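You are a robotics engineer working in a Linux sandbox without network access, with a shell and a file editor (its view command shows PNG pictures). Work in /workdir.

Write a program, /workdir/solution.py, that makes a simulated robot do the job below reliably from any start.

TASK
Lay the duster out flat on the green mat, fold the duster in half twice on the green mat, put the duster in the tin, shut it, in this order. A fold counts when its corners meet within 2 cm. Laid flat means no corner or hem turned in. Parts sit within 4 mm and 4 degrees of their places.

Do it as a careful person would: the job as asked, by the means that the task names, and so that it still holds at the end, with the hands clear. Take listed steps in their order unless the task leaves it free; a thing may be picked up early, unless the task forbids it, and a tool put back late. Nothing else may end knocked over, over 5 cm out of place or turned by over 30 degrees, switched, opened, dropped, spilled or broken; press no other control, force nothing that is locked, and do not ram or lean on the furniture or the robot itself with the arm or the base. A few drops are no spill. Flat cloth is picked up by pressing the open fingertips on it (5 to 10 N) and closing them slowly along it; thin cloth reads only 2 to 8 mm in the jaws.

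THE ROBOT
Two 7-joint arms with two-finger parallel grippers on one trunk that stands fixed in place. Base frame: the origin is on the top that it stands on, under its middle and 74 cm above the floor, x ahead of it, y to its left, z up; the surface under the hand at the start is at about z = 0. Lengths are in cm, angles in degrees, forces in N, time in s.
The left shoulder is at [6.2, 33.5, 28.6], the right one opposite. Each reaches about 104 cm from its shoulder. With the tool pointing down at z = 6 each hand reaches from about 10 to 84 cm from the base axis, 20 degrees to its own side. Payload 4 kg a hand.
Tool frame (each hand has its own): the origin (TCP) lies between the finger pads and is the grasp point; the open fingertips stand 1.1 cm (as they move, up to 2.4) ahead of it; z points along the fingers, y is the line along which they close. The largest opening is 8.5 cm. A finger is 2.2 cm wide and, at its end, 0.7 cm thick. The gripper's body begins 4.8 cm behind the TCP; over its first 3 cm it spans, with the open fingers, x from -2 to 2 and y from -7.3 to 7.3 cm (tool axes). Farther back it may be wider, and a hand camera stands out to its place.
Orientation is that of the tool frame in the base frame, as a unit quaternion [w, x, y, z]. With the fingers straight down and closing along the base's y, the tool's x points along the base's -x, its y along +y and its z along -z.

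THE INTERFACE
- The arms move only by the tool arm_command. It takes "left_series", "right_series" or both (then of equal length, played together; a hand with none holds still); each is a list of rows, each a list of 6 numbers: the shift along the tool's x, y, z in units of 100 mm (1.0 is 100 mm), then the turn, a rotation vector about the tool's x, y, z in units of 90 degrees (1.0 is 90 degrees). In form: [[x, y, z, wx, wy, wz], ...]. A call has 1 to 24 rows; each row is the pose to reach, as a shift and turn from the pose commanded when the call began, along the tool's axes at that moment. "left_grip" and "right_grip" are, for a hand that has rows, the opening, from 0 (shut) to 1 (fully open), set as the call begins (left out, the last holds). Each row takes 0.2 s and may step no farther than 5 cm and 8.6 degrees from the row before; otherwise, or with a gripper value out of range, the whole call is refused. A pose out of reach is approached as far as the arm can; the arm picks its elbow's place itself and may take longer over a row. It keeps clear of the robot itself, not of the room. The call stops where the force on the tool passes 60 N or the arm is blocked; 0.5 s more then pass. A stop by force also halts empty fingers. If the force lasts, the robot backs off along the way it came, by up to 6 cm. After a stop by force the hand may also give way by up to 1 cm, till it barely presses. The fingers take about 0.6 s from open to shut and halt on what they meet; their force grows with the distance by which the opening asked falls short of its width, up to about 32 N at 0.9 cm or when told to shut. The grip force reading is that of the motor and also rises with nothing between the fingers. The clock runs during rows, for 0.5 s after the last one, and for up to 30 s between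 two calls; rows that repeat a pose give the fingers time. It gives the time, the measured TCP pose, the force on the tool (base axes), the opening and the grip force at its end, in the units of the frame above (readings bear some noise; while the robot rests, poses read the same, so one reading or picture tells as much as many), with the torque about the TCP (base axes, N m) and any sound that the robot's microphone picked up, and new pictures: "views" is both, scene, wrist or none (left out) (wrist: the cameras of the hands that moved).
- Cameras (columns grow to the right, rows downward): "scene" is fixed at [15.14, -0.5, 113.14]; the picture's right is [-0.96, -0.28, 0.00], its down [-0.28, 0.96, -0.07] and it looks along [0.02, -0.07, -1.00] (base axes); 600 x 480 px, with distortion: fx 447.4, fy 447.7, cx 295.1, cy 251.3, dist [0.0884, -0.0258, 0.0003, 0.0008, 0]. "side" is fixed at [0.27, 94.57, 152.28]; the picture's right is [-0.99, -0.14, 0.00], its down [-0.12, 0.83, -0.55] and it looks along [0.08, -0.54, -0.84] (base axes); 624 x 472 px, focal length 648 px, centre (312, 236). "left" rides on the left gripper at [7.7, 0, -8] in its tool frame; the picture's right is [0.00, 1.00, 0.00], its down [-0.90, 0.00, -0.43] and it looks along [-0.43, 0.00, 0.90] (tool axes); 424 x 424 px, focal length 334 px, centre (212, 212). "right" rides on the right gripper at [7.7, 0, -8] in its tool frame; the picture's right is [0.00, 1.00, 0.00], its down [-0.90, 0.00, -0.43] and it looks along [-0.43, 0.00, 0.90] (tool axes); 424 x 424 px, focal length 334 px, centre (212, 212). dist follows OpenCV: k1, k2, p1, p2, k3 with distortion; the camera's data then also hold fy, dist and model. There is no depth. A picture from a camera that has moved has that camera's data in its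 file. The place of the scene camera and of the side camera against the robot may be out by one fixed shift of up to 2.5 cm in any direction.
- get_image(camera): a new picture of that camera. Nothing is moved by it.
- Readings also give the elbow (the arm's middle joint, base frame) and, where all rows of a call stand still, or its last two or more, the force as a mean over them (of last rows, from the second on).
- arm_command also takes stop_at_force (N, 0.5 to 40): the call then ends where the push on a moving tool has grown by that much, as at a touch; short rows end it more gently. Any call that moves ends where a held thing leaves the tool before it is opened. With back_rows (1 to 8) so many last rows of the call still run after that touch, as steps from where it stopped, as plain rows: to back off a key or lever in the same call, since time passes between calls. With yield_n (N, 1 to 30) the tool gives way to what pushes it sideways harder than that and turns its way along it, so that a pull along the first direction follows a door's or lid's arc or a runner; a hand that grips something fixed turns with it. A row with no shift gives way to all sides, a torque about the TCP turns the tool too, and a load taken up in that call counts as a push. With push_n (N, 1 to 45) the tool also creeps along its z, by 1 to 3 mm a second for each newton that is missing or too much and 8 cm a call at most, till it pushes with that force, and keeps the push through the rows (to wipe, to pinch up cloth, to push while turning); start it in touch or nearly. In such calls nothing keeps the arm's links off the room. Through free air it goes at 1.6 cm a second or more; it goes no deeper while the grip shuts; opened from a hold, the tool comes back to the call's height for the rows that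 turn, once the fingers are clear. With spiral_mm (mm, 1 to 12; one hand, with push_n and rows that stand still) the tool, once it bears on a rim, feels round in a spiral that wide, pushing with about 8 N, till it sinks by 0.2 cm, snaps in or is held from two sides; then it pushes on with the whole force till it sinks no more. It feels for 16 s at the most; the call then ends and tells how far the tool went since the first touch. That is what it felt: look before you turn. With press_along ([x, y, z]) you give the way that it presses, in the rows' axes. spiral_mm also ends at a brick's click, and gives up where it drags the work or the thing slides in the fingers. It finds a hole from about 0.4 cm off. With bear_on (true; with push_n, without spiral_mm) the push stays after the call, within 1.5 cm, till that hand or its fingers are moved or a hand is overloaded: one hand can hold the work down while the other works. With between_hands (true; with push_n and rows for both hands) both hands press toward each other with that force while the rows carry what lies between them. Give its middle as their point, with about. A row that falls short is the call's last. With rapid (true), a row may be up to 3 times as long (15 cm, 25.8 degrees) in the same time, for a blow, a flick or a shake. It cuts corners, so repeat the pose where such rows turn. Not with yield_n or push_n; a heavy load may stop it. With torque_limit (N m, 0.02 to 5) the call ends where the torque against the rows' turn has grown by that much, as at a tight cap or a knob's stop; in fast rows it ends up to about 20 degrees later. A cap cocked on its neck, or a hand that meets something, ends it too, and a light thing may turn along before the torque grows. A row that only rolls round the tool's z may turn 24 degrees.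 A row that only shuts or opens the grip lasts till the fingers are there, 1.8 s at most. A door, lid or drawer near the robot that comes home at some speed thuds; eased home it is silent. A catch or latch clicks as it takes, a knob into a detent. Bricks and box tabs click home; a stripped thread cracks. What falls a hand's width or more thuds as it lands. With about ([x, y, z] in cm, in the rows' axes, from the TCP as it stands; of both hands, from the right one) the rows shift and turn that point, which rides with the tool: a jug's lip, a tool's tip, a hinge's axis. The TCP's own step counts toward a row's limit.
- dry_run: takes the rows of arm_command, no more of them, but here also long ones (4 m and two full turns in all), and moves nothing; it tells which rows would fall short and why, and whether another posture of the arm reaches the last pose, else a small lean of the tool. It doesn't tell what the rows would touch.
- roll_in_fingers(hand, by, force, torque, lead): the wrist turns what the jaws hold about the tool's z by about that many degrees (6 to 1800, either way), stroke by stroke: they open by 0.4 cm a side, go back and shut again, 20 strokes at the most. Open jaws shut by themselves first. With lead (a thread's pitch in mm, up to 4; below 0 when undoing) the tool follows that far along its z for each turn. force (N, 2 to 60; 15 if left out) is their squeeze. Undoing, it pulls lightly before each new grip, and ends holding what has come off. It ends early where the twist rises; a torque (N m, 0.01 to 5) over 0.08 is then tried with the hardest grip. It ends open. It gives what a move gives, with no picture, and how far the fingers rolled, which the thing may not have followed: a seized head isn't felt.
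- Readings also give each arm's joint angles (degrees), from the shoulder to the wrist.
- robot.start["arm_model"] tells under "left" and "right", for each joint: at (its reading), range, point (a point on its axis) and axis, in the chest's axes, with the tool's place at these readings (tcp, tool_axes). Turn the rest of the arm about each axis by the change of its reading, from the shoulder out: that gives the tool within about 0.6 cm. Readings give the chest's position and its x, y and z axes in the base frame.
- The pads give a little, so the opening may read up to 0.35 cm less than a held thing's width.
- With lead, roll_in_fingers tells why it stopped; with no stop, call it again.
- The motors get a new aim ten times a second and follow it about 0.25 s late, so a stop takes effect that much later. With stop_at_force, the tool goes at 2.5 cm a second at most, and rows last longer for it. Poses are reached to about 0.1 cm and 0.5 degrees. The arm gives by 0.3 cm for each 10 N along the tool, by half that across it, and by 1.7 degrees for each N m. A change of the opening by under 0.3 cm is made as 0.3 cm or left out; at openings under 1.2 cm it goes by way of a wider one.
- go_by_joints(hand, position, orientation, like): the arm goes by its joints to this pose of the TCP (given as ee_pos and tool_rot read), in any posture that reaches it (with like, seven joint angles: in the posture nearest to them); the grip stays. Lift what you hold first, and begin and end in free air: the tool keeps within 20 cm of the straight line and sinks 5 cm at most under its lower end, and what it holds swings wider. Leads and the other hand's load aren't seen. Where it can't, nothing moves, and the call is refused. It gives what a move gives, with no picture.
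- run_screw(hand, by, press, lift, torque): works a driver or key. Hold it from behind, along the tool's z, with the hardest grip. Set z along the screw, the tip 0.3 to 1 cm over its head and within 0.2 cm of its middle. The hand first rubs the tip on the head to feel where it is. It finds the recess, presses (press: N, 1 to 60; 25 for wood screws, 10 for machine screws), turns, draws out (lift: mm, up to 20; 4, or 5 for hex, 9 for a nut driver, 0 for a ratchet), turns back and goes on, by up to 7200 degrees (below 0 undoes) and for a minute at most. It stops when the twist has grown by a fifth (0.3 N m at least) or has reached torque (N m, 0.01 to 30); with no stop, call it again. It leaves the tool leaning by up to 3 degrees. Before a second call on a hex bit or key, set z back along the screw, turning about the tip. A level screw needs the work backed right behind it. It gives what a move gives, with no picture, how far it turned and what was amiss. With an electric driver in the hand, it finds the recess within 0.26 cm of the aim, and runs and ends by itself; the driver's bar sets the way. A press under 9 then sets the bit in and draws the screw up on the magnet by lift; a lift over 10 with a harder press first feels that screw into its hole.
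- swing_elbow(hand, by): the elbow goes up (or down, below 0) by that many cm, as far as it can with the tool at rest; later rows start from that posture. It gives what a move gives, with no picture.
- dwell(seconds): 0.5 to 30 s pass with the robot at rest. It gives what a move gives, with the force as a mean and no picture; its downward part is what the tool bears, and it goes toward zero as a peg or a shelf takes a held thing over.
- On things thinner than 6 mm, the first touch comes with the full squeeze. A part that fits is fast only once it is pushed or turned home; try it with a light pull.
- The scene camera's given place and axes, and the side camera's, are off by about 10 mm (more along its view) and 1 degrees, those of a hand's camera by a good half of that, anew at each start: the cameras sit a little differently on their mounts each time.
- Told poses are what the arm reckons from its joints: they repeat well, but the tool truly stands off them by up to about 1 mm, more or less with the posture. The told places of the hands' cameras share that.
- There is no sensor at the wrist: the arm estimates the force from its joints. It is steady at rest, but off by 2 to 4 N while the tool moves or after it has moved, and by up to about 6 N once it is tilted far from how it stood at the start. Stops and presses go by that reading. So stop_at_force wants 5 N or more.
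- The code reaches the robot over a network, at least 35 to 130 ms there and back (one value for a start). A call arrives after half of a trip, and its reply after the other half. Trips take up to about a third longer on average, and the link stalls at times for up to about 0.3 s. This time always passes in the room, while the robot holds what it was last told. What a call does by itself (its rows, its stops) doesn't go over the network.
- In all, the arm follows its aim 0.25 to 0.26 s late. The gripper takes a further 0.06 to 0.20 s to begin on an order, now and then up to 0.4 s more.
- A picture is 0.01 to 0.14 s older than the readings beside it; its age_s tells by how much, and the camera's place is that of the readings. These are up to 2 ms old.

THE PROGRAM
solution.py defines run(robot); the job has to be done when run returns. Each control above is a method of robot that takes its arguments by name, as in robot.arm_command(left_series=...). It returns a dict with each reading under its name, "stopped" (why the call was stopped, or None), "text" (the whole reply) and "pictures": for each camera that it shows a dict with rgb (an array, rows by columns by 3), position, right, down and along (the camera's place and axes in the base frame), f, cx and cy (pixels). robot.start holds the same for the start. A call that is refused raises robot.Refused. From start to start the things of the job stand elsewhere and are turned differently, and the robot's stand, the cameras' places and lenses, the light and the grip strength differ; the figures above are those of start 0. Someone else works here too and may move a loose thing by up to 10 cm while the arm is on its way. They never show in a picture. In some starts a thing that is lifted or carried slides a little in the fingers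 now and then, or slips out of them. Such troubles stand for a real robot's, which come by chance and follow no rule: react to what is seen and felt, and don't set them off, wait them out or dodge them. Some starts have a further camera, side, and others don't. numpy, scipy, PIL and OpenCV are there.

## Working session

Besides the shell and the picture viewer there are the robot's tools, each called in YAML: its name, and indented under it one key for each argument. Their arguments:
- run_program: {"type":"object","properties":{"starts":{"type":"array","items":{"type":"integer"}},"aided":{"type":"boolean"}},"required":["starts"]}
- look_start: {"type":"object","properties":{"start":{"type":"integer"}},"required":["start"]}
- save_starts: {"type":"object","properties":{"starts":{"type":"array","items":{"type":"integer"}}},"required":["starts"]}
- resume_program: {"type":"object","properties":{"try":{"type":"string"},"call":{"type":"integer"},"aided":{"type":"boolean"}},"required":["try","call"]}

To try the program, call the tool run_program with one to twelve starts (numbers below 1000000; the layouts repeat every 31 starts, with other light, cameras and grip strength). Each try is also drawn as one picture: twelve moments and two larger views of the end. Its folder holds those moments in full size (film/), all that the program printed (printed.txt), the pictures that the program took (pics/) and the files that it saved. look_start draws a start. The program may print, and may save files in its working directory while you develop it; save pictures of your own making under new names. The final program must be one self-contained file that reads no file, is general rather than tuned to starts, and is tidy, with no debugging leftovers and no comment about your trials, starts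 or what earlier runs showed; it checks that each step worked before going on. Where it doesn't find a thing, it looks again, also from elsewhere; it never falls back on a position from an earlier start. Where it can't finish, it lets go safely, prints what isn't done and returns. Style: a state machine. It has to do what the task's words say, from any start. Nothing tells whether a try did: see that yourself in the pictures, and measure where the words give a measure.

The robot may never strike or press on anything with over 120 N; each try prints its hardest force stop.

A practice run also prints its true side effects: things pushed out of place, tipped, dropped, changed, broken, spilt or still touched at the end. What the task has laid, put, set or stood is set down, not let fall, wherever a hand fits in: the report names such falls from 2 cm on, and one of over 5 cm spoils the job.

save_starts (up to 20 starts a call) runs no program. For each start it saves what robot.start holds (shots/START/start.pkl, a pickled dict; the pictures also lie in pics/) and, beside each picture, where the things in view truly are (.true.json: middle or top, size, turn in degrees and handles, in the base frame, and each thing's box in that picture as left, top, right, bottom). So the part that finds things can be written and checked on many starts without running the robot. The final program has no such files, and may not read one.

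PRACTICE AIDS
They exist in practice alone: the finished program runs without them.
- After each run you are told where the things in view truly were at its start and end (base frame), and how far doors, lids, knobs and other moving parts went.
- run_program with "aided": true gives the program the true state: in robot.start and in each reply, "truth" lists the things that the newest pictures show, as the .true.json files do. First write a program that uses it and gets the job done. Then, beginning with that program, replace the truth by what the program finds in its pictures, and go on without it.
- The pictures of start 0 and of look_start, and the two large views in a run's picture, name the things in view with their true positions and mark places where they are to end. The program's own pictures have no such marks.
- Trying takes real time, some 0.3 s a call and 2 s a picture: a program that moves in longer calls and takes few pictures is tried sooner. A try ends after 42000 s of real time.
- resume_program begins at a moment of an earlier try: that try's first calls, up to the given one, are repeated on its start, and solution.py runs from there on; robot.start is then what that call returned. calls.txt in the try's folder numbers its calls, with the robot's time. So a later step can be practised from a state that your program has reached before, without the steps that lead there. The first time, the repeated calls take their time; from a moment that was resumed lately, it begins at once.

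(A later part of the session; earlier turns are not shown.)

```bash
cd /workdir; cat dev/fold.py dev/main.py dev/flat.py
```

```text
# ---------------------------------------------------------------- folding

# Distance before the end, height and lean of the hands while they lay the hanging halves down.
DRAPE_PATH = ((19.7, 15, 15), (18.4, 12.9, 15), (14.4, 11.7, 15), (10, 9.4, 17), (5, 5.3, 21), (0, 1.0, 25))
# Where the hands end that, against the mat's middle.
DRAPE_END = np.array([15.0, -1.9])
# Share of the way, height as a share of it, and tilt of the hand that takes one end of the strip over to the other.
FLIP_PATH = ((0.03, 0.12, -39), (0.18, 0.3, -25), (0.5, 0.41, -5), (0.75, 0.35, 8), (0.95, 0.2, 12), (1, 0.05, 13))
# Distance, height and tilt of the open hand that then strokes the end down and leaves.
FLIP_STROKE = ((-0.5, 2.0, 8), (1.0, 1.7, 2), (3.8, 1.5, 0), (3.8, 5, 0), (0, 12, 0))
# How far from the crease that hand holds the end, and how far short of the other end it lets go.
FLIP_ASIDE, FLIP_SHORT = 9.0, 4.8


def fold_sheet(hands, outline, tips):
    """Lifts the duster along its middle line, turns it by a quarter and lays the hanging halves down together."""
    mat = hands.scene.mat
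    corners = np.array([tip.place for tip in tips])
    near, *_, far = sorted((corners + np.roll(corners, 1, 0)) / 2, key=lambda middle: middle @ unit(mat.yaw))
    along = heading(far - near)
    near, far = (outline.rim_toward((near + far) / 2, along + turn) for turn in (180, 0))
    later = {hand: [(mat.at(*DRAPE_END + [0, side * SIDE / 2]), mat.yaw + 90 - along)] for hand, side in zip(HANDS, (1, -1))}
    pair = Pair(hands, {"right": Tip(near, along, 0), "left": Tip(far, along + 180, 0)}, dict.fromkeys(HANDS, AT_HEM), later)
    pair.take(outline)
    pair.go([(pair.middle, 15, pair.along, 0), (mat.at(*DRAPE_END - [9, 0]), 15, mat.yaw + 50, -5)])
    pair.go([(mat.at(*DRAPE_END - [before, 0]), z, mat.yaw + 90, -lean) for before, z, lean in DRAPE_PATH], step=2.0)
    pair.release()
    hands.scene.duster = mat.at(*DRAPE_END - [5, 0])


def straighten_strip(spreader, outline, strip):
    """Draws out the end of the strip's crease that falls shortest."""
    ends = [(outline.farthest(strip.yaw + turn).place, strip.at(*strip.size * [side, -1] / 2), strip.yaw + turn + 180)
            for side, turn in ((1, -45), (-1, -135))]
    place, corner, inward = max(ends, key=lambda end: dist(*end[:2]))
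    spreader.tug(outline, Tip(place, inward, 0), corner - place, curl=0.5)


def fold_strip(hands, outline, strip):
    """Takes the right end of the once folded duster over onto its left end."""
    arms, way = hands.arms, strip.yaw
    near = hands.scoop(outline, strip, FLIP_ASIDE)
    start, end = near + SCOOP_DEPTH * unit(way), outline.rim_toward(near + FOLDED * unit(way), way) - FLIP_SHORT * unit(way)
    route = [edge_on(start + share * (end - start), 1.1 + z * dist(start, end), way, 0.3, tilt) for share, z, tilt in FLIP_PATH]
    hands.make_sure(arms.move({"right": route}, step=1.5, turn=5), "right")
    arms.hold(["right"], 3, grip={"right": 3.4})
    arms.move({"right": [edge_on(end + d * unit(way), z, way, 3.4, tilt) for d, z, tilt in FLIP_STROKE]}, step=1.2)
    hands.scene.duster = strip.centre + SIDE / 4 * unit(way)


# ---------------------------------------------------------------- the job

MOST_STEPS = 48
LEFT_TO_DO = {"find_things": 0, "make_room": 0, "spread": 0, "fold_once": 1, "fold_twice": 1, "check_folds": 1,
              "put_back": 2, "stow": 2, "check_tin": 2, "shut": 3, "check_lid": 3}
STEPS = ("laying the duster flat on the mat", "folding it twice", "putting it in the tin", "shutting the tin")


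class Job:
    """The state machine. Each state looks whether the step before it has worked, acts, and names the next."""

    def __init__(self, robot):
        self.robot, self.arms = robot, Arms(robot)
        self.eyes = Eyes(robot, self.arms)
        self.scene = Scene(self.arms, self.eyes)
        self.hands = Hands(self.arms, self.eyes, self.scene)
        self.spreader = Spreader(self.hands)
        self.tin_moves = self.drags = self.lays = self.tugs = self.idle = self.troubles = 0
        self.least_flaw = np.inf
        self.flat = self.tin_home = None
        self.pressed_home = False

    def run(self):
        state = "find_things"
        for _ in range(MOST_STEPS):
            try:
                state, self.troubles = getattr(self, state)(), 0
            except (Trouble, self.robot.Refused) as trouble:
                print(f"{state}: {trouble}")
                self.troubles += 1
                self.let_go()
                state = "spread" if state == "fold_once" else state
            if state == "done":
                return
        print("Not done:", ", ".join(STEPS[LEFT_TO_DO[state]:]))

    def let_go(self):
        """Sets down whatever the hands still hold and takes them clear."""
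        arms = self.arms
        try:
            for hand in HANDS:
                if not arms.holds(hand):
                    arms.hold([hand], 1, grip={hand: max(arms.width(hand), 2.5)})
                    if arms.where(hand)[2] < 8:
                        self.hands.lift(hand)
            holding = [hand for hand in HANDS if arms.holds(hand)]
            if len(holding) == 1 and arms.where(holding[0])[2] > 8 and arms.width(holding[0]) < 2:
                self.scene.park(OTHER[holding[0]])
                self.spreader.trail(holding[0], self.scene.mat.yaw - 105, hanging=True)
            elif holding:
                arms.move({hand: arms.where(hand) * (1 - UP) + 1.5 * UP for hand in holding}, step=0.5, stop_at_force=5)
                arms.hold(holding, 2, grip={hand: arms.width(hand) + 2.2 for hand in holding})
                self.hands.lift(*holding)
        except (Trouble, self.robot.Refused):
            arms.hold(HANDS, 2, grip=dict.fromkeys(HANDS, 4.0))
        self.scene.mind(*(box for box in (self.scene.tin, self.scene.lid) if box))

    def start_over(self):
        self.least_flaw, self.tugs, self.lays = np.inf, 0, self.lays + 2
        return "make_room"

    def shift_tin(self, zones, worth):
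        """Moves the tin out of some zones, as near its own place as they allow; False if it may stay."""
        scene = self.scene
        scene.measure(scene.tin)
        self.tin_home = self.tin_home or Rect(scene.tin.centre, scene.tin.yaw, TIN_SIDE)
        goal, gain = free_place(scene.tin, self.tin_home, scene.lid, zones)
        self.tin_moves = self.tin_moves + 1 if gain > worth and self.tin_moves < 3 else 0
        if self.tin_moves:
            move_tin(self.arms, scene, goal)
        return self.tin_moves > 0

    def find_things(self):
        self.arms.set_posture("right", PARK["right"])
        self.scene.find_mat()
        self.scene.find_boxes()
        return "make_room"

    def make_room(self):
        mat = self.scene.mat
        zones = [Rect(mat.at(5, -2), mat.yaw, mat.size + [10, 12]), Rect(mat.at(0, -30), mat.yaw, (28, 24))]
        return "make_room" if self.shift_tin(zones, 12) else "spread"

    def spread(self):
        spreader, mat, outline = self.spreader, self.scene.mat, self.scene.find_duster()
        sheet = outline.fit((SIDE, SIDE))
        tips = outline.corner_tips(sheet)
        share, (slack, bulge) = outline.share(sheet), outline.flaws(tips)
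        flaw = max(slack, 1.4 * bulge, 40 * (0.985 - share))
        self.idle = self.idle + 1 if flaw > self.least_flaw - 0.15 else 0
        self.least_flaw, self.tugs = min(flaw, self.least_flaw), self.tugs + 1
        placed = spare(sheet, mat) > -0.4 - 0.15 * self.tugs
        allowed = 3.2 if self.idle >= 3 else min(1.0 + 0.15 * (self.lays + self.tugs) + 1.0 * (not placed), 3.2)
        if flaw < allowed and placed:
            self.flat = outline, tips
            return "fold_once"
        if flaw < allowed and self.tugs < 12:
            self.least_flaw = np.inf
            spreader.place(outline, sheet, tips)
        elif flaw < 7.5 and bulge < 2.9 and self.idle < (3 if flaw < 3.2 else 2) and self.tugs < 10:
            spreader.smooth(outline, sheet, tips, self.idle + self.troubles)
        else:
            self.least_flaw, self.tugs = np.inf, 0
            heaped = outline.centre[1] < mat.centre[1] - 22 or self.scene.tin.outside(outline.centre) < 0
            pair = None if heaped else spreader.plan_lay(outline, self.lays > 0 and share < 0.62, self.troubles)
            if pair:
                self.lays += 1
                spreader.lay(outline, pair)
            else:
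                self.drags += 1
                spreader.drag(outline, self.drags - 1)
        return "spread"

    def fold_once(self):
        self.tugs = 0
        fold_sheet(self.hands, *self.flat)
        return "fold_twice"

    def folded_shape(self, outline, length):
        """The rectangle that the duster fills when folded to a length, or None where its corners do not meet."""
        shape = outline.fit((FOLDED, length))
        short, over = outline.misfit(shape)
        return shape if short < 2.2 and over < 1.5 else None

    def fold_twice(self):
        mat, outline = self.scene.mat, self.scene.find_duster()
        strip = outline.fit((SIDE, FOLDED)).facing(mat.yaw + 90)
        short, over = outline.misfit(strip)
        if strip.size[0] < SIDE or mat.outside(strip.corners()).max() > 2.5 or over > 2 or short > 5.5 - self.tugs:
            return self.start_over()
        if short > 1.6 + self.tugs / 2:
            self.tugs += 1
            straighten_strip(self.spreader, outline, strip)
            return "fold_twice"
        fold_strip(self.hands, outline, strip)
        return "check_folds"

    def check_folds(self):
        return "put_back" if self.folded_shape(self.scene.find_duster(), FOLDED) else self.start_over()

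    def put_back(self):
        return "put_back" if self.shift_tin([Rect(self.scene.duster, self.scene.mat.yaw, FOLDED + 3)], 3) else "stow"

    def stow(self):
        outline = self.scene.find_duster()
        packet = self.folded_shape(outline, FOLDED)
        if packet is None:
            return self.start_over()
        stow_packet(self.hands, outline, packet.facing(self.scene.mat.yaw - 90))
        return "check_tin"

    def check_tin(self):
        sight = self.scene.measure(self.scene.tin)
        return "shut" if lies_in_tin(sight, self.scene.tin) else self.start_over()

    def shut(self):
        self.scene.measure(self.scene.lid)
        self.pressed_home = put_lid_on(self.arms, self.scene)
        return "check_lid"

    def check_lid(self):
        tin, lid, knob = self.scene.tin, self.scene.lid, self.scene.find_knob()
        if self.pressed_home and dist(knob, tin.centre) < 1.2:
            return "done"
        self.pressed_home = False
        if tin.outside(knob) < TIN_SIDE / np.sqrt(2) and dist(knob, lid.centre) > 3:
            take_lid_off(self.arms, self.scene, knob)
            return "check_lid"
        lid.centre = knob
        return "check_tin"


def run(robot):
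    Job(robot).run()


# ---------------------------------------------------------------- laying flat

POSTS = (((6, 33), 4.7), ((0, 0), 5.4), ((6, -33), 4.7))
# The edge that the fingers hold ends so far ahead of them.
FLOP = 4.5
# Distance before the end and height of the hands on their way down; the lower hem first skims the table.
LAY_PATH = ((32, 30), (31, 24.8), (26, 23.2), (21, 20), (15, 15), (8, 9), (2.5, 4.2), (0, 2.0))
# Places against the mat's middle, each with the height at which hanging cloth passes it.
DRAG_PATH = (((6, -22), 38), ((9, -10), 25), ((15, 1), 13), ((16.7, 15), 4.5))


def spare(sheet, mat):
    """How far (cm) a sheet lies inside the mat and off the robot's feet."""
    feet = [sheet.outside(np.array(centre)) - radius for centre, radius in POSTS]
    return min(0.5 - mat.outside(sheet.corners()).max(), *feet)


def resting_place(sheet, mat):
    """The place on the mat that has room for a sheet and takes the least turning."""
    def cost(v):
        room = min(spare(Rect(v[:2], v[2], sheet.size), mat), 1.5)
        return ((v[2] - sheet.yaw) / 40)**2 + dist(v[:2], sheet.centre) / 200 - room

    starts = [np.r_[mat.centre, sheet.yaw + turn] for turn in (-30, 0, 30)]
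    fits = [minimize(cost, v, method="Nelder-Mead", options={"initial_simplex": v + np.eye(4, 3) * 3, "xatol": 0.05})
            for v in starts]
    v = min(fits, key=lambda fit: fit.fun).x
    return Rect(v[:2], v[2], sheet.size)


class Spreader:
    """Opens the duster and places it on the mat."""

    def __init__(self, hands):
        self.hands, self.arms, self.scene = hands, hands.arms, hands.scene

    def trail(self, hand, inward, hanging):
        """Draws the cloth that one hand holds over the mat, so that it trails behind and opens."""
        start = self.arms.where(hand)
        route, place, facing = [start + UP * max((38 if hanging else 4) - start[2], 0)], start[:2], inward
        for spot, z in DRAG_PATH[0 if hanging else 1:]:
            spot = self.scene.mat.at(*spot)
            facing = nearest(heading(place - spot) if len(route) > hanging else self.scene.mat.yaw - 105, facing)
            yaw = start[3] + facing - inward
            route.append(pose(spot, z if hanging else 4.5, yaw + roll_excess(hand, spot, yaw)))
            place = spot
        self.hands.carry({hand: route + [route[-1] + pose(3.5 * unit(facing), -3.3, 0)]})
        self.arms.hold([hand], 2, grip={hand: 3.0})
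        self.hands.lift(hand)

    def drag(self, outline, attempt):
        """Takes the duster by one point and trails it: flat where it lies before the mat, else hanging."""
        mat, tin = self.scene.mat, self.scene.tin
        way = unit(mat.yaw + 75)
        tips = outline.tips + [outline.farthest(heading(way) + turn) for turn in (0, -90, 180, 90)]
        hanging = attempt > 1 or (outline.centre - mat.centre) @ way > -15 or tin.outside(outline.rim).min() < 0.5
        if tin.outside(outline.centre) < 0:
            tips = [Tip(tin.centre - ON_TOP.depth * unit(tin.yaw), tin.yaw, 0)]
            self.scene.mind(self.scene.lid)
        plans = []
        for tip in tips:
            later = [(mat.at(*DRAG_PATH[-1][0]), nearest(mat.yaw - 97 - tip.inward, 0))]
            hand, p, cost = self.hands.nearer_hand(tip, ON_TOP, later, "left")
            plans.append((cost - 3 * tip.quality - (0 if hanging else tip.place @ way), hand, p, tip))
        plans.sort(key=lambda plan: plan[0])
        _, hand, p, tip = plans[attempt % 2 if hanging and len(plans) > 1 else 0]
        self.scene.park(OTHER[hand])
        self.hands.take(hand, p, tip, ON_TOP, outline)
        self.trail(hand, tip.inward, hanging)
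        self.scene.mind(tin, self.scene.lid)
        self.scene.duster = mat.at(11, -2)

    def plan_lay(self, outline, gentle, skip):
        """A pair of tips to lift the duster by: the best but for skip, or None if there is none."""
        tips = outline.tips + [outline.farthest(direction) for direction in range(0, 360, 45)]
        lines = []
        for right, left in product(tips, repeat=2):
            line = left.place - right.place
            along, length = nearest(heading(line), 45), np.linalg.norm(line)
            if 12 < length < SIDE + 2 and -55 < along < 130:
                side = np.sign(cross(line, outline.centre - right.place))
                askew = nearest(np.array([right.inward - side * 45, left.inward - side * 135]), along) - along
                merit = (right.quality + 0.1) * (left.quality + 0.1) * np.exp(-askew @ askew / 60**2)
                whole_hem = 0.15 + np.exp(-((outline.between(right.place, left.place) - HEM) / 2.2)**2)
                merit *= whole_hem * min(length / SIDE, 1)**2 * (1 if side > 0 else 0.4)
                lines.append((merit, along, {"left": left, "right": right}))
        plans = []
        for merit, along, tips in sorted(lines, key=lambda line: -line[0])[:8]:
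            pinches, later, sheet = {}, {}, self.laying_place()
            for hand, side in zip(HANDS, (1, -1)):
                off = nearest(along + 90 + side * 90 - tips[hand].inward, 0)
                square = tips[hand].quality > 0.3 and 15 < abs(off) < 85 and not gentle
                pinches[hand] = AT_CORNER._replace(askew=45 * np.sign(off)) if square else ON_TOP._replace(askew=off)
                later[hand] = [(sheet.at(side * (12.8 - pinches[hand].aside), SIDE / 2), sheet.yaw - along + off - pinches[hand].askew)]
            pair = Pair(self.hands, tips, pinches, later)
            if pair.cost < 14:
                plans.append((merit * np.exp(-pair.cost / 8), pair))
        return sorted(plans, key=lambda plan: -plan[0])[skip % len(plans)][1] if plans else None

    def laying_place(self):
        """Where both hands have room to lay the duster down: over the mat's far edge."""
        return Rect(self.scene.mat.at(8, -3.5), self.scene.mat.yaw + 14, SIDE)

    def lay(self, outline, pair):
        """Lifts the duster by two tips till it hangs, stretches it and trails it down."""
        sheet, along = self.laying_place(), pair.along
        pair.take(outline)
        taut = SIDE - 0.8 - sum(pinch.aside for pinch in pair.pinches.values())
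        pair.span = min(pair.span, taut - 4)
        pair.go([(pair.middle, 5, pair.along, 0)])
        for hand in HANDS:
            pair.yaws[hand] += nearest(along - pair.tips[hand].inward - pair.pinches[hand].askew, 0, 180) + pair.along - along
        stops = [(sheet.at(0, SIDE / 2 - FLOP - before), z, sheet.yaw, 0) for before, z in LAY_PATH]
        pair.go([(pair.middle, 20, pair.along, 0), (sheet.at(2, -12), 34, sheet.yaw, 0)])
        pair.stretch(taut)
        pair.go(stops[:1])
        pair.go(stops[1:], step=1.8)
        pair.release(5.0)
        self.scene.duster = sheet.centre

    def tug(self, outline, tip, shift, turn=0.0, curl=0.0):
        """Slides a tip along under the pressing fingertips, then strokes outward over what curls up there."""
        arms, end = self.arms, tip.place + shift + PRESSING.depth * unit(tip.inward + turn)
        hand, p, _ = self.hands.nearer_hand(tip, PRESSING, [(end, turn)], "right")
        self.scene.park(OTHER[hand])
        self.hands.compare(self.hands.hover(hand, p, PRESSING.opening), outline)
        push = arms.bear_on(hand, p, PRESSING.opening, PRESSING.push) + PRESSING.push
        rows = arms.steer({hand: turned(arms.where(hand), end, turn)}, fixed_end=False)
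        arms.press(hand, arms.trace(rows, 0.9, 6)[hand], push)
        if curl:
            raised = arms.where(hand) + 0.75 * UP
            stroke = arms.trace({hand: [raised, raised - pose((PRESSING.depth + curl) * unit(tip.inward), 0, 0)]}, 0.9)
            arms.play({hand: stroke[hand][:1 + np.cumprod(arms.margin(stroke)[1:] > 0.8).sum()]})
        self.hands.lift(hand)
        self.scene.duster = outline.centre + shift / 2

    def smooth(self, outline, sheet, tips, skip):
        """Draws the duster out where it falls shortest, at a corner or at the middle of a side.

        A ridge or a curl is drawn out at its own end. What is tucked under unrolls when the other end is drawn away.
        """
        plain = np.array([tip.quality for tip in tips])
        plain = np.r_[plain, (plain + np.roll(plain, 1)) / 2]
        tips = tips + [Tip(outline.rim_toward(outline.centre, way), way + 180, 0) for way in sheet.yaw + np.arange(0, 360, 90)]
        short = np.repeat([DIAGONAL, SIDE], 4) / 2 - [dist(tip.place, outline.centre) for tip in tips]
        opposite = [2, 3, 0, 1, 6, 7, 4, 5]
        across = short + short[opposite]
        tucked = (across > 2.8) & (np.minimum(plain, plain[opposite]) < 0.5)
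        costs = [self.hands.nearer_hand(tip, PRESSING, (), "right")[2] / 4 + 0.3 * unit(tip.inward)[1] for tip in tips]
        k = np.argsort(costs - across - np.where(tucked, 2 * plain, short / 2))[skip % len(tips)]
        unrolling = tucked[k] and plain[k] > plain[opposite[k]]
        pull, curl = (across[k] + 1.5, 0) if unrolling else (across[k], np.clip(across[k], 0.5, 3))
        self.tug(outline, tips[k], -pull * unit(tips[k].inward), curl=curl)

    def place(self, outline, sheet, tips):
        """Slides the flat duster wholly onto the mat, by the corner that has the longest way out."""
        goal = resting_place(sheet, self.scene.mat)
        shifts = goal.corners() - [tip.place for tip in tips]
        k = np.argmin([shift @ unit(tip.inward) - np.linalg.norm(shift) / 2 for shift, tip in zip(shifts, tips)])
        self.tug(outline, tips[k], shifts[k], goal.yaw - sheet.yaw)
```

```bash
cd /workdir; cat dev/tin.py dev/arms.py
```

```text
# ---------------------------------------------------------------- the tin

# Distance before the end, height and lean of the hand while it draws the hanging packet in over the tin's rim.
STOW_PATH = ((19, 19, 0), (18.5, 15, 0), (13, 13.5, 0), (8, 10, 0), (3, 5.8, -6), (0, 3, -14), (0, 1.6, -16))
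KNOB_GRIP = 1.7
SEATED = 4.3


def free_place(tin, home, lid, zones):
    """The place nearest to home where the tin is out of some zones, and how much better it is than its own."""
    def overlap(box, other):
        return max(1 - min(other.outside(box.rim()).min(), box.outside(other.corners()).min()), 0)

    def cost(box):
        between = Rect((box.centre + tin.centre) / 2, (box.yaw + tin.yaw) / 2, TIN_SIDE)
        return (dist(box.centre, home.centre) + abs(box.yaw - yaw) / 6
                + 12 * sum(overlap(box, zone) for zone in zones)
                + 200 * (sum(overlap(box, solid) for solid in (lid, *ROOM[:2])) + overlap(between, lid)))

    yaw = nearest(home.yaw, tin.yaw, 90)
    shifts = product(range(-6, 25, 2), range(-26, 9, 2), (0, nearest(zones[0].yaw - yaw, 0, 90)))
    best = min((Rect(home.centre + [x, y], yaw + turn, TIN_SIDE, TIN_HEIGHT) for x, y, turn in shifts), key=cost)
    return best, cost(tin) - cost(best)


def move_tin(arms, scene, goal):
    """Takes the tin by a wall and sets it down at goal."""
    hand, tin = "right", scene.tin
    turn, reach = goal.yaw - tin.yaw, (TIN_SIDE - TIN_WALL) / 2
    out = tin.yaw + np.repeat([0, 90, 180, 270], 2)
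    poses = unwound(hand, [pose(tin.centre + reach * unit(a), 2.2, a + side) for a, side in zip(out, [90, -90] * 4)])
    ends = np.array([turned(p, goal.centre + reach * unit(a + turn), turn) for a, p in zip(out, poses)])
    room = np.minimum(room_for(hand, poses, ROOM), room_for(hand, ends, ROOM))
    best = (np.minimum(room, 5) - abs(poses[:, 3] - arms.where(hand)[3]) / 200).argmax()
    p, end = poses[best], ends[best]
    arms.travel(hand, p + 5 * UP, grip={hand: 3.6})
    if arms.move({hand: p}, step=1.0, stop_at_force=8):
        arms.hold([hand], 2, grip={hand: 0})
    if arms.holds(hand):
        arms.move({hand: [p + 1.2 * UP, end + 1.2 * UP]}, step=1.5, turn=5)
        arms.touch(hand, arms.where(hand) - 1.6 * UP, 6)
        tin.centre, tin.yaw = goal.centre + (arms.where(hand) - end)[:2], goal.yaw
    arms.hold([hand], 2, grip={hand: 3.0})
    arms.move({hand: arms.where(hand) + 9 * UP})


def take_packet(hands, outline, packet):
    """Pinches the folded duster at the middle of its second fold; gives how much of it that takes up."""
    hands.scene.park("left")
    hands.take_layers("right", packet.centre, packet.yaw + 180, AT_PACKET, outline)
    return AT_PACKET.depth + AT_PACKET.opening / 2


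def stow_packet(hands, outline, packet):
    """Lifts the folded duster by its second fold and draws it into the tin."""
    def route(way):
        end = tin.centre + last * unit(way)
        return [pose(end - before * unit(way), z, way + grip, lean, way) for before, z, lean in STOW_PATH]

    scene, arms, tin, hand = hands.scene, hands.arms, hands.scene.tin, "right"
    last = min(FOLDED / 2 + 0.7 - take_packet(hands, outline, packet), 4.2)
    p = arms.where(hand)
    grip = nearest(90, p[3] - packet.yaw, 180)
    hands.carry({hand: [pose(p[:2] - back * unit(packet.yaw), z, p[3]) + [0, 0, 0, 0, *(share * p[4:])]
                        for back, z, share in ((1, 5, 0.7), (3, 11, 0.3), (3, 19, 0))]})
    scene.mind(scene.lid)
    scene.duster = tin.centre
    way = min(nearest(tin.yaw + np.arange(0, 360, 90), packet.yaw),
              key=lambda way: ((way - packet.yaw) / 120)**2 + max(3 - room_for(hand, route(way), arms.boxes).min(), 0))
    for _ in range(3):
        way, aim = nearest(tin.yaw, way, 90), tin.centre
        hands.carry({hand: pose(aim - 4 * unit(way), 19, way + grip)})
        if scene.follow(tin, [hands.eyes.snap(hand)]) > 0.2 and dist(tin.centre, aim) < 2:
            break
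    way = nearest(tin.yaw, way, 90)
    hands.carry({hand: route(way)[:2]})
    hands.carry({hand: route(way)[2:]}, step=1.2, stop_at_force=12)
    arms.move({hand: [arms.where(hand) + pose(1.2 * unit(way), 0.3, 0)] * 3}, grip={hand: arms.width(hand) + 2.4})
    hands.lift(hand)
    scene.mind(tin, scene.lid)


def lies_in_tin(sight, tin):
    """Whether the duster is seen inside the tin, with nothing of it on or over the rim."""
    chart = Chart([sight], "yellow", tin.centre, 16, 0.15, z=TIN_HEIGHT, blue_hides=False)
    depth = tin.outside(chart.xy[chart.mask])
    inside, over = ((depth < -TIN_WALL).sum() * chart.cell**2, (depth > -TIN_WALL / 2).sum() * chart.cell**2)
    return inside > 80 and over < 0.6


def take_knob(arms, scene, knob, above, yaws, goal, turn=0.0):
    """Comes down on the lid's knob from a height and grips it, with the hand that has most room up to goal."""
    yaws, leans = np.array(list(product(yaws, range(-20, 21, 5)))).T
    heights = KNOB_GRIP + 1.1 * np.sin(np.radians(abs(leans)))
    plans = []
    for hand in HANDS:
        poses = unwound(hand, [pose(knob, z, yaw, lean, yaw) for z, yaw, lean in zip(heights, yaws, leans)])
        ends = np.array([turned(p, goal, turn) for p in poses]) + SEATED * UP
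        room = np.min([room_for(hand, q, ROOM) for q in (poses, (poses + ends) / 2, ends)], axis=0)
        cost = (2 * np.maximum(2 - room, 0)**2 + (leans / 10)**2 + 3 * (hand == "left")
                + abs(poses[:, 3] - arms.where(hand)[3]) / 200)
        plans.append((cost.min(), hand, poses[cost.argmin()]))
    _, hand, p = min(plans, key=lambda plan: plan[0])
    scene.park(OTHER[hand])
    arms.travel(hand, p + above * UP, grip={hand: 5.6})
    if arms.touch(hand, p, 7):
        arms.move({hand: arms.where(hand) + 0.4 * UP})
    arms.hold([hand], 2, grip={hand: 0})
    if arms.width(hand) < 2:
        leave_knob(arms, hand)
        raise Trouble("the lid's knob does not come into the fingers")
    return hand


def leave_knob(arms, hand):
    arms.hold([hand], 2, grip={hand: 5.6})
    arms.move({hand: arms.where(hand) + 8 * UP})


def set_lid_down(arms, hand, place, turn=0.0):
    """Takes the lid, if it is still held, to a free place and sets it down there."""
    lifted = arms.where(hand) * (1 - UP) + max(arms.where(hand)[2] + 1.5, KNOB_GRIP + SEATED + 3) * UP
    over = turned(lifted, place, turn)
    if arms.holds(hand) and arms.move({hand: [lifted, over]}, step=2.5, turn=5):
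        arms.touch(hand, over * (1 - UP) + (KNOB_GRIP - 1.2) * UP, 9)


def put_lid_on(arms, scene):
    """Takes the lid by its knob and presses it onto the tin; True if it went home, else it is taken back."""
    tin, lid = scene.tin, scene.lid
    turn = nearest(tin.yaw - lid.yaw, 0, 90)
    hand = take_knob(arms, scene, lid.centre, 4, range(0, 360, 15), tin.centre, turn)
    start = arms.where(hand)
    seat = turned(start, tin.centre, turn) + SEATED * UP
    carried = arms.move({hand: [start + (SEATED + 1.8) * UP, seat + 1.8 * UP]}, step=2.5, turn=5)
    zero = np.clip(arms.force(hand)[2], -4, 4)
    home = carried and arms.touch(hand, seat - 0.9 * UP, 6) and abs(arms.where(hand)[2] - seat[2]) < 0.25
    if home:
        arms.press(hand, [arms.where(hand)] * 3, zero + 10)
    else:
        set_lid_down(arms, hand, lid.centre, -turn)
    leave_knob(arms, hand)
    return home


def take_lid_off(arms, scene, knob):
    """Takes a lid that lies askew on the tin, or leans on it, back to where it lay before."""
    tin = scene.tin
    slope = heading([tin.outside(knob + step) - tin.outside(knob - step) for step in np.eye(2)])
    hand = take_knob(arms, scene, knob, 9, slope + np.add.outer([0, 180], [-15, 0, 15]).ravel(), scene.lid.centre)
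    set_lid_down(arms, hand, scene.lid.centre)
    leave_knob(arms, hand)


# ---------------------------------------------------------------- arms

MIRROR = {"left": np.ones(7), "right": np.array([-1, 1, -1, 1, -1, 1, -1])}
JOINT_LIMITS = np.array([175, 126, 175, 145, 175, 117, 175])
ELBOW_ROOM = 14.0
SWING_HEIGHT = 16.0


class Trouble(Exception):
    """A step did not go as planned."""


class Arms:
    """Moves both hands through poses given in the base frame."""

    def __init__(self, robot):
        self.robot, self.reading = robot, robot.start
        self.boxes, self.shut = [], dict.fromkeys(HANDS, False)

    def tcp(self, hand):
        w, x, y, z = self.reading[hand + "_tool_rot"]
        return np.array(self.reading[hand + "_ee_pos"], float), Rot.from_quat([x, y, z, w]).as_matrix()

    def width(self, hand):
        return self.reading[hand + "_grip_width"]

    def holds(self, hand):
        """Whether the fingers are shut on something."""
        return self.shut[hand] and self.width(hand) > 0.015

    def force(self, hand):
        return np.array(self.reading[hand + "_wrist_force"], float)

    def angles(self, hand):
        return self.reading[hand + "_joint angles"] * MIRROR[hand]

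    def where(self, hand):
        """The hand's pose, with its yaw counted the way the last joint has turned."""
        place, rot = self.tcp(hand)
        p = pose(place + TCP_TO_TIP * rot[:, 2], place[2] + TCP_TO_TIP * rot[2, 2], 0,
                 np.degrees(np.arccos(np.clip(-rot[2, 2], -1, 1))), heading(-rot[:, 2]))
        p[3] = heading((lean_matrix(p[None])[0].T @ rot)[:, 0])
        p[3] += 360 * np.round((posture(hand, p)[0][0, 6] - self.angles(hand)[6]) / 360)
        return p

    def balls(self, hand):
        return arm_balls(hand, self.where(hand), self.reading[hand + "_elbow"])

    def trace(self, routes, step=3.5, turn=7.5):
        """Evenly spaced poses from where the hands are through their waypoints."""
        ways = {h: [self.where(h)] + list(np.atleast_2d(r)) for h, r in routes.items()}
        legs = max(map(len, ways.values()))
        ways = np.array([w + w[-1:] * (legs - len(w)) for w in ways.values()])
        rows = []
        for a, b in zip(ways.swapaxes(0, 1)[:-1], ways.swapaxes(0, 1)[1:]):
            lean = np.linalg.norm(np.vstack([a, b])[:, 4:], axis=1).max()
            spin = np.linalg.norm((b - a)[:, 3:], axis=1).max() * (1 + lean / 220)
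            shift = np.linalg.norm((b - a)[:, :3], axis=1).max() + TCP_TO_TIP * np.radians(spin) / 2
            n = int(np.ceil(max(shift / step, spin / turn, 1)))
            rows += [a + (b - a) * k / n for k in range(1, n + 1)]
        return dict(zip(routes, np.array(rows).swapaxes(0, 1)))

    def series(self, hand, poses):
        place, rot = self.tcp(hand)
        places, rots = frames(poses)
        turns = Rot.from_matrix(rot.T @ rots).as_rotvec(degrees=True)
        return np.c_[(places - place) @ rot / 10, turns / 90].tolist()

    def play(self, rows, grip=None, views="none", **options):
        """Runs rows of poses, in as many calls as they need; False if a call was stopped."""
        count = len(next(iter(rows.values())))
        self.shut.update({h: opening == 0 for h, opening in (grip or {}).items()})
        for part in np.array_split(np.arange(count), -(-count // 24)):
            call = {h + "_series": self.series(h, r[part]) for h, r in rows.items()}
            call.update({h + "_grip": opening / FULL_OPENING for h, opening in (grip or {}).items()})
            self.reading = self.robot.arm_command(views=views if part[-1] == count - 1 else "none", **call, **options)
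            stopped = self.reading["stopped"] or ""
            self.shut.update({h: False for h in rows if "thing left the tool" in stopped and h + " hand" in stopped})
            if stopped or "out of reach" in self.reading["text"]:
                return False
        return True

    def move(self, routes, step=3.5, turn=7.5, **options):
        return self.play(self.trace(routes, step, turn), **options)

    def hold(self, hands, rows, **options):
        return self.play({h: np.tile(self.where(h), (rows, 1)) for h in hands}, **options)

    def margin(self, rows):
        """Smallest gap (cm) along rows of poses; near joint limits count as small gaps."""
        balls = {h: arm_balls(h, rows[h]) if h in rows else self.balls(h) for h in HANDS}
        gaps = [ball_gap(balls["left"], balls["right"])]
        for hand, poses in rows.items():
            gaps += [clearance(hand, poses, self.boxes), 1 + joint_margin(hand, poses) / 3]
        return np.min(gaps, axis=0)

    def steer(self, routes, fixed_end=True, step=2.5):
        """Poses along the routes, with the hands leaned and turned where they lack room."""
        plain = {h: np.vstack([self.where(h), r]) for h, r in self.trace(routes, step, 7.5).items()}
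        rows = dict(plain)
        for mind_other in (False, True):
            for hand in rows:
                other = arm_balls(OTHER[hand], rows[OTHER[hand]]) if OTHER[hand] in rows else self.balls(OTHER[hand])
                if OTHER[hand] in rows and not mind_other:
                    other = None
                if room_for(hand, rows[hand], self.boxes, other)[2:].min(initial=np.inf) < SAFE_GAP - 0.7:
                    rows[hand] = swerve(hand, plain[hand], self.boxes, other, fixed_end)
        return {h: r[1:] for h, r in rows.items()}

    def set_posture(self, hand, p):
        """Takes the arm to pose p with its elbow straight up."""
        place, rot = frames(p)
        angles = posture(hand, p)[0][0] * MIRROR[hand]
        x, y, z, w = Rot.from_matrix(rot[0]).as_quat()
        self.reading = self.robot.go_by_joints(hand=hand, position=place[0].tolist(),
                                               orientation=[float(w), float(x), float(y), float(z)],
                                               like=angles.tolist())

    def touch(self, hand, p, force=5):
        """Lowers a hand toward pose p till it meets something; False if it meets nothing."""
        return not self.move({hand: p}, step=0.5, stop_at_force=force)

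    def press(self, hand, poses, push, **options):
        """Runs rows of poses with the hand pushing straight down."""
        return self.play({hand: np.array(poses)}, push_n=float(np.clip(push, 2, 40)),
                         press_along=(-self.tcp(hand)[1][2]).tolist(), **options)

    def bear_on(self, hand, p, opening, push):
        """Sets the fingertips on what lies at pose p; gives the force reading that stands for no push."""
        self.move({hand: [p + 4 * UP, p + UP]}, step=2.5, grip={hand: opening})
        zero = np.clip(self.force(hand)[2], -1, 4)
        self.touch(hand, p - 1.6 * UP)
        self.press(hand, [self.where(hand)] * 2, zero + push)
        return zero

    def pinch(self, hand, p, opening, push, inward=None):
        """Presses the open fingertips down at pose p and closes them along what they stand on.

        If inward is given, the finger on that side pins the layers and the other pushes their edges up to it.
        """
        def close(width, force, shift):
            self.press(hand, [self.where(hand) + pose(shift, 0, 0)] * 3, zero + force, grip={hand: width})

        zero, across, stages = self.bear_on(hand, p, opening, push), np.zeros(2), 1
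        if inward is not None:
            across, stages = unit(inward), round((opening - 1.4) / 0.7)
        for width in np.linspace(opening, 1.4, stages + 1)[1:]:
            close(width, push, across * (opening - 1.4) / stages / 2)
        close(0.5, 4, 0.3 * across)
        close(0, 3, 0.15 * unit(p[3]))
        self.hold([hand], 1)
        self.move({hand: self.where(hand) + 0.6 * UP})
        return self.holds(hand)

    def glide(self, routes, fixed_end=True, step=3.5, **options):
        """Moves along routes with the hands leaned as they need; a way without room is refused."""
        rows = self.trace(self.steer(routes, fixed_end, step), 4.4, 7.9)
        if self.margin(rows)[2:].min(initial=np.inf) < -1.0:
            raise Trouble("there is no room for the arms")
        return self.play(rows, **options)

    def strain(self, hand, poses):
        """Whether the elbow would come near a wall along poses, and whether it would stray from being straight up."""
        angles, elbows = foresee(hand, self.angles(hand), poses)
        _, lift, roll, *_ = angles[-1]
        return (min(box.gap(elbows).min() for box in self.boxes) < ELBOW_ROOM,
                abs(roll) > np.clip(25 + 1.5 * lift, 25, 70) or (abs(angles) > JOINT_LIMITS - 2).any())

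    def swing(self, hand, goal, **options):
        """Takes an empty hand to a pose by the arm's joints, which sets the elbow straight again."""
        def room(stops):
            centres, radii = swept_balls(hand, np.vstack([self.angles(hand), posture(hand, stops)[0]]))
            gaps = [(box.gap(centres) - radii).min() for box in self.boxes]
            return min(2.0, *gaps, *room_for(hand, stops, self.boxes, self.balls(OTHER[hand]))[:-1])

        start = self.where(hand)
        if start[2] < SWING_HEIGHT - 1:
            self.glide({hand: start + UP * (SWING_HEIGHT - start[2])}, fixed_end=False)
        end = goal + UP * max(SWING_HEIGHT - goal[2], 0)
        middle = (self.where(hand) + end) / 2
        stops = max([[end]] + [[middle + pose((x, 0), z, 0), end] for z in (4, 14) for x in (0, 8, -8)], key=room)
        if room(stops) < 0:
            return False
        try:
            for stop in stops:
                self.set_posture(hand, stop)
        except self.robot.Refused:
            return False
        return self.glide({hand: goal}, **options)

    def way(self, hand, goal, height=11.0):
        """Rows from a hand to a pose, over what stands on the table and round the robot."""
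        start = self.where(hand)
        near = dist(start[:2], goal[:2]) < 7
        rise, drop = (p + UP * max(0 if near else height - p[2], 0) for p in (start, goal))
        middle, best = (rise + drop) / 2, None
        for x, y, z in ((0, 0, 0), (10, 0, 6), (20, 0, 8), (10, -12, 6), (10, 12, 6), (0, 0, 16)):
            route = [rise, middle + [x, y, z, 0, 0, 0], drop, goal]
            route = [b for a, b in zip([start] + route, route) if dist(a, b) > 0.01] or [goal]
            rows = self.trace(self.steer({hand: route}, step=4.0), 4.4, 7.9)
            gaps = self.margin(rows)
            merit = gaps[1:].min(initial=SAFE_GAP) - min(gaps[0], gaps[-1], SAFE_GAP)
            if best is None or merit > best[0]:
                best = merit, rows if gaps[1:].min(initial=SAFE_GAP) > -1.0 else None
            if merit > -1.2:
                break
        return best[1]

    def travel(self, hand, goal, **options):
        """Takes an empty hand to a pose."""
        rows = self.way(hand, goal)
        if rows and not any(self.strain(hand, rows[hand])) and self.play(rows, **options):
            return
        if not self.swing(hand, goal, **options):
            rows = self.way(hand, goal)
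            if not rows or self.strain(hand, rows[hand])[0] or not self.play(rows, **options):
                raise Trouble(f"the {hand} hand does not get through")
```

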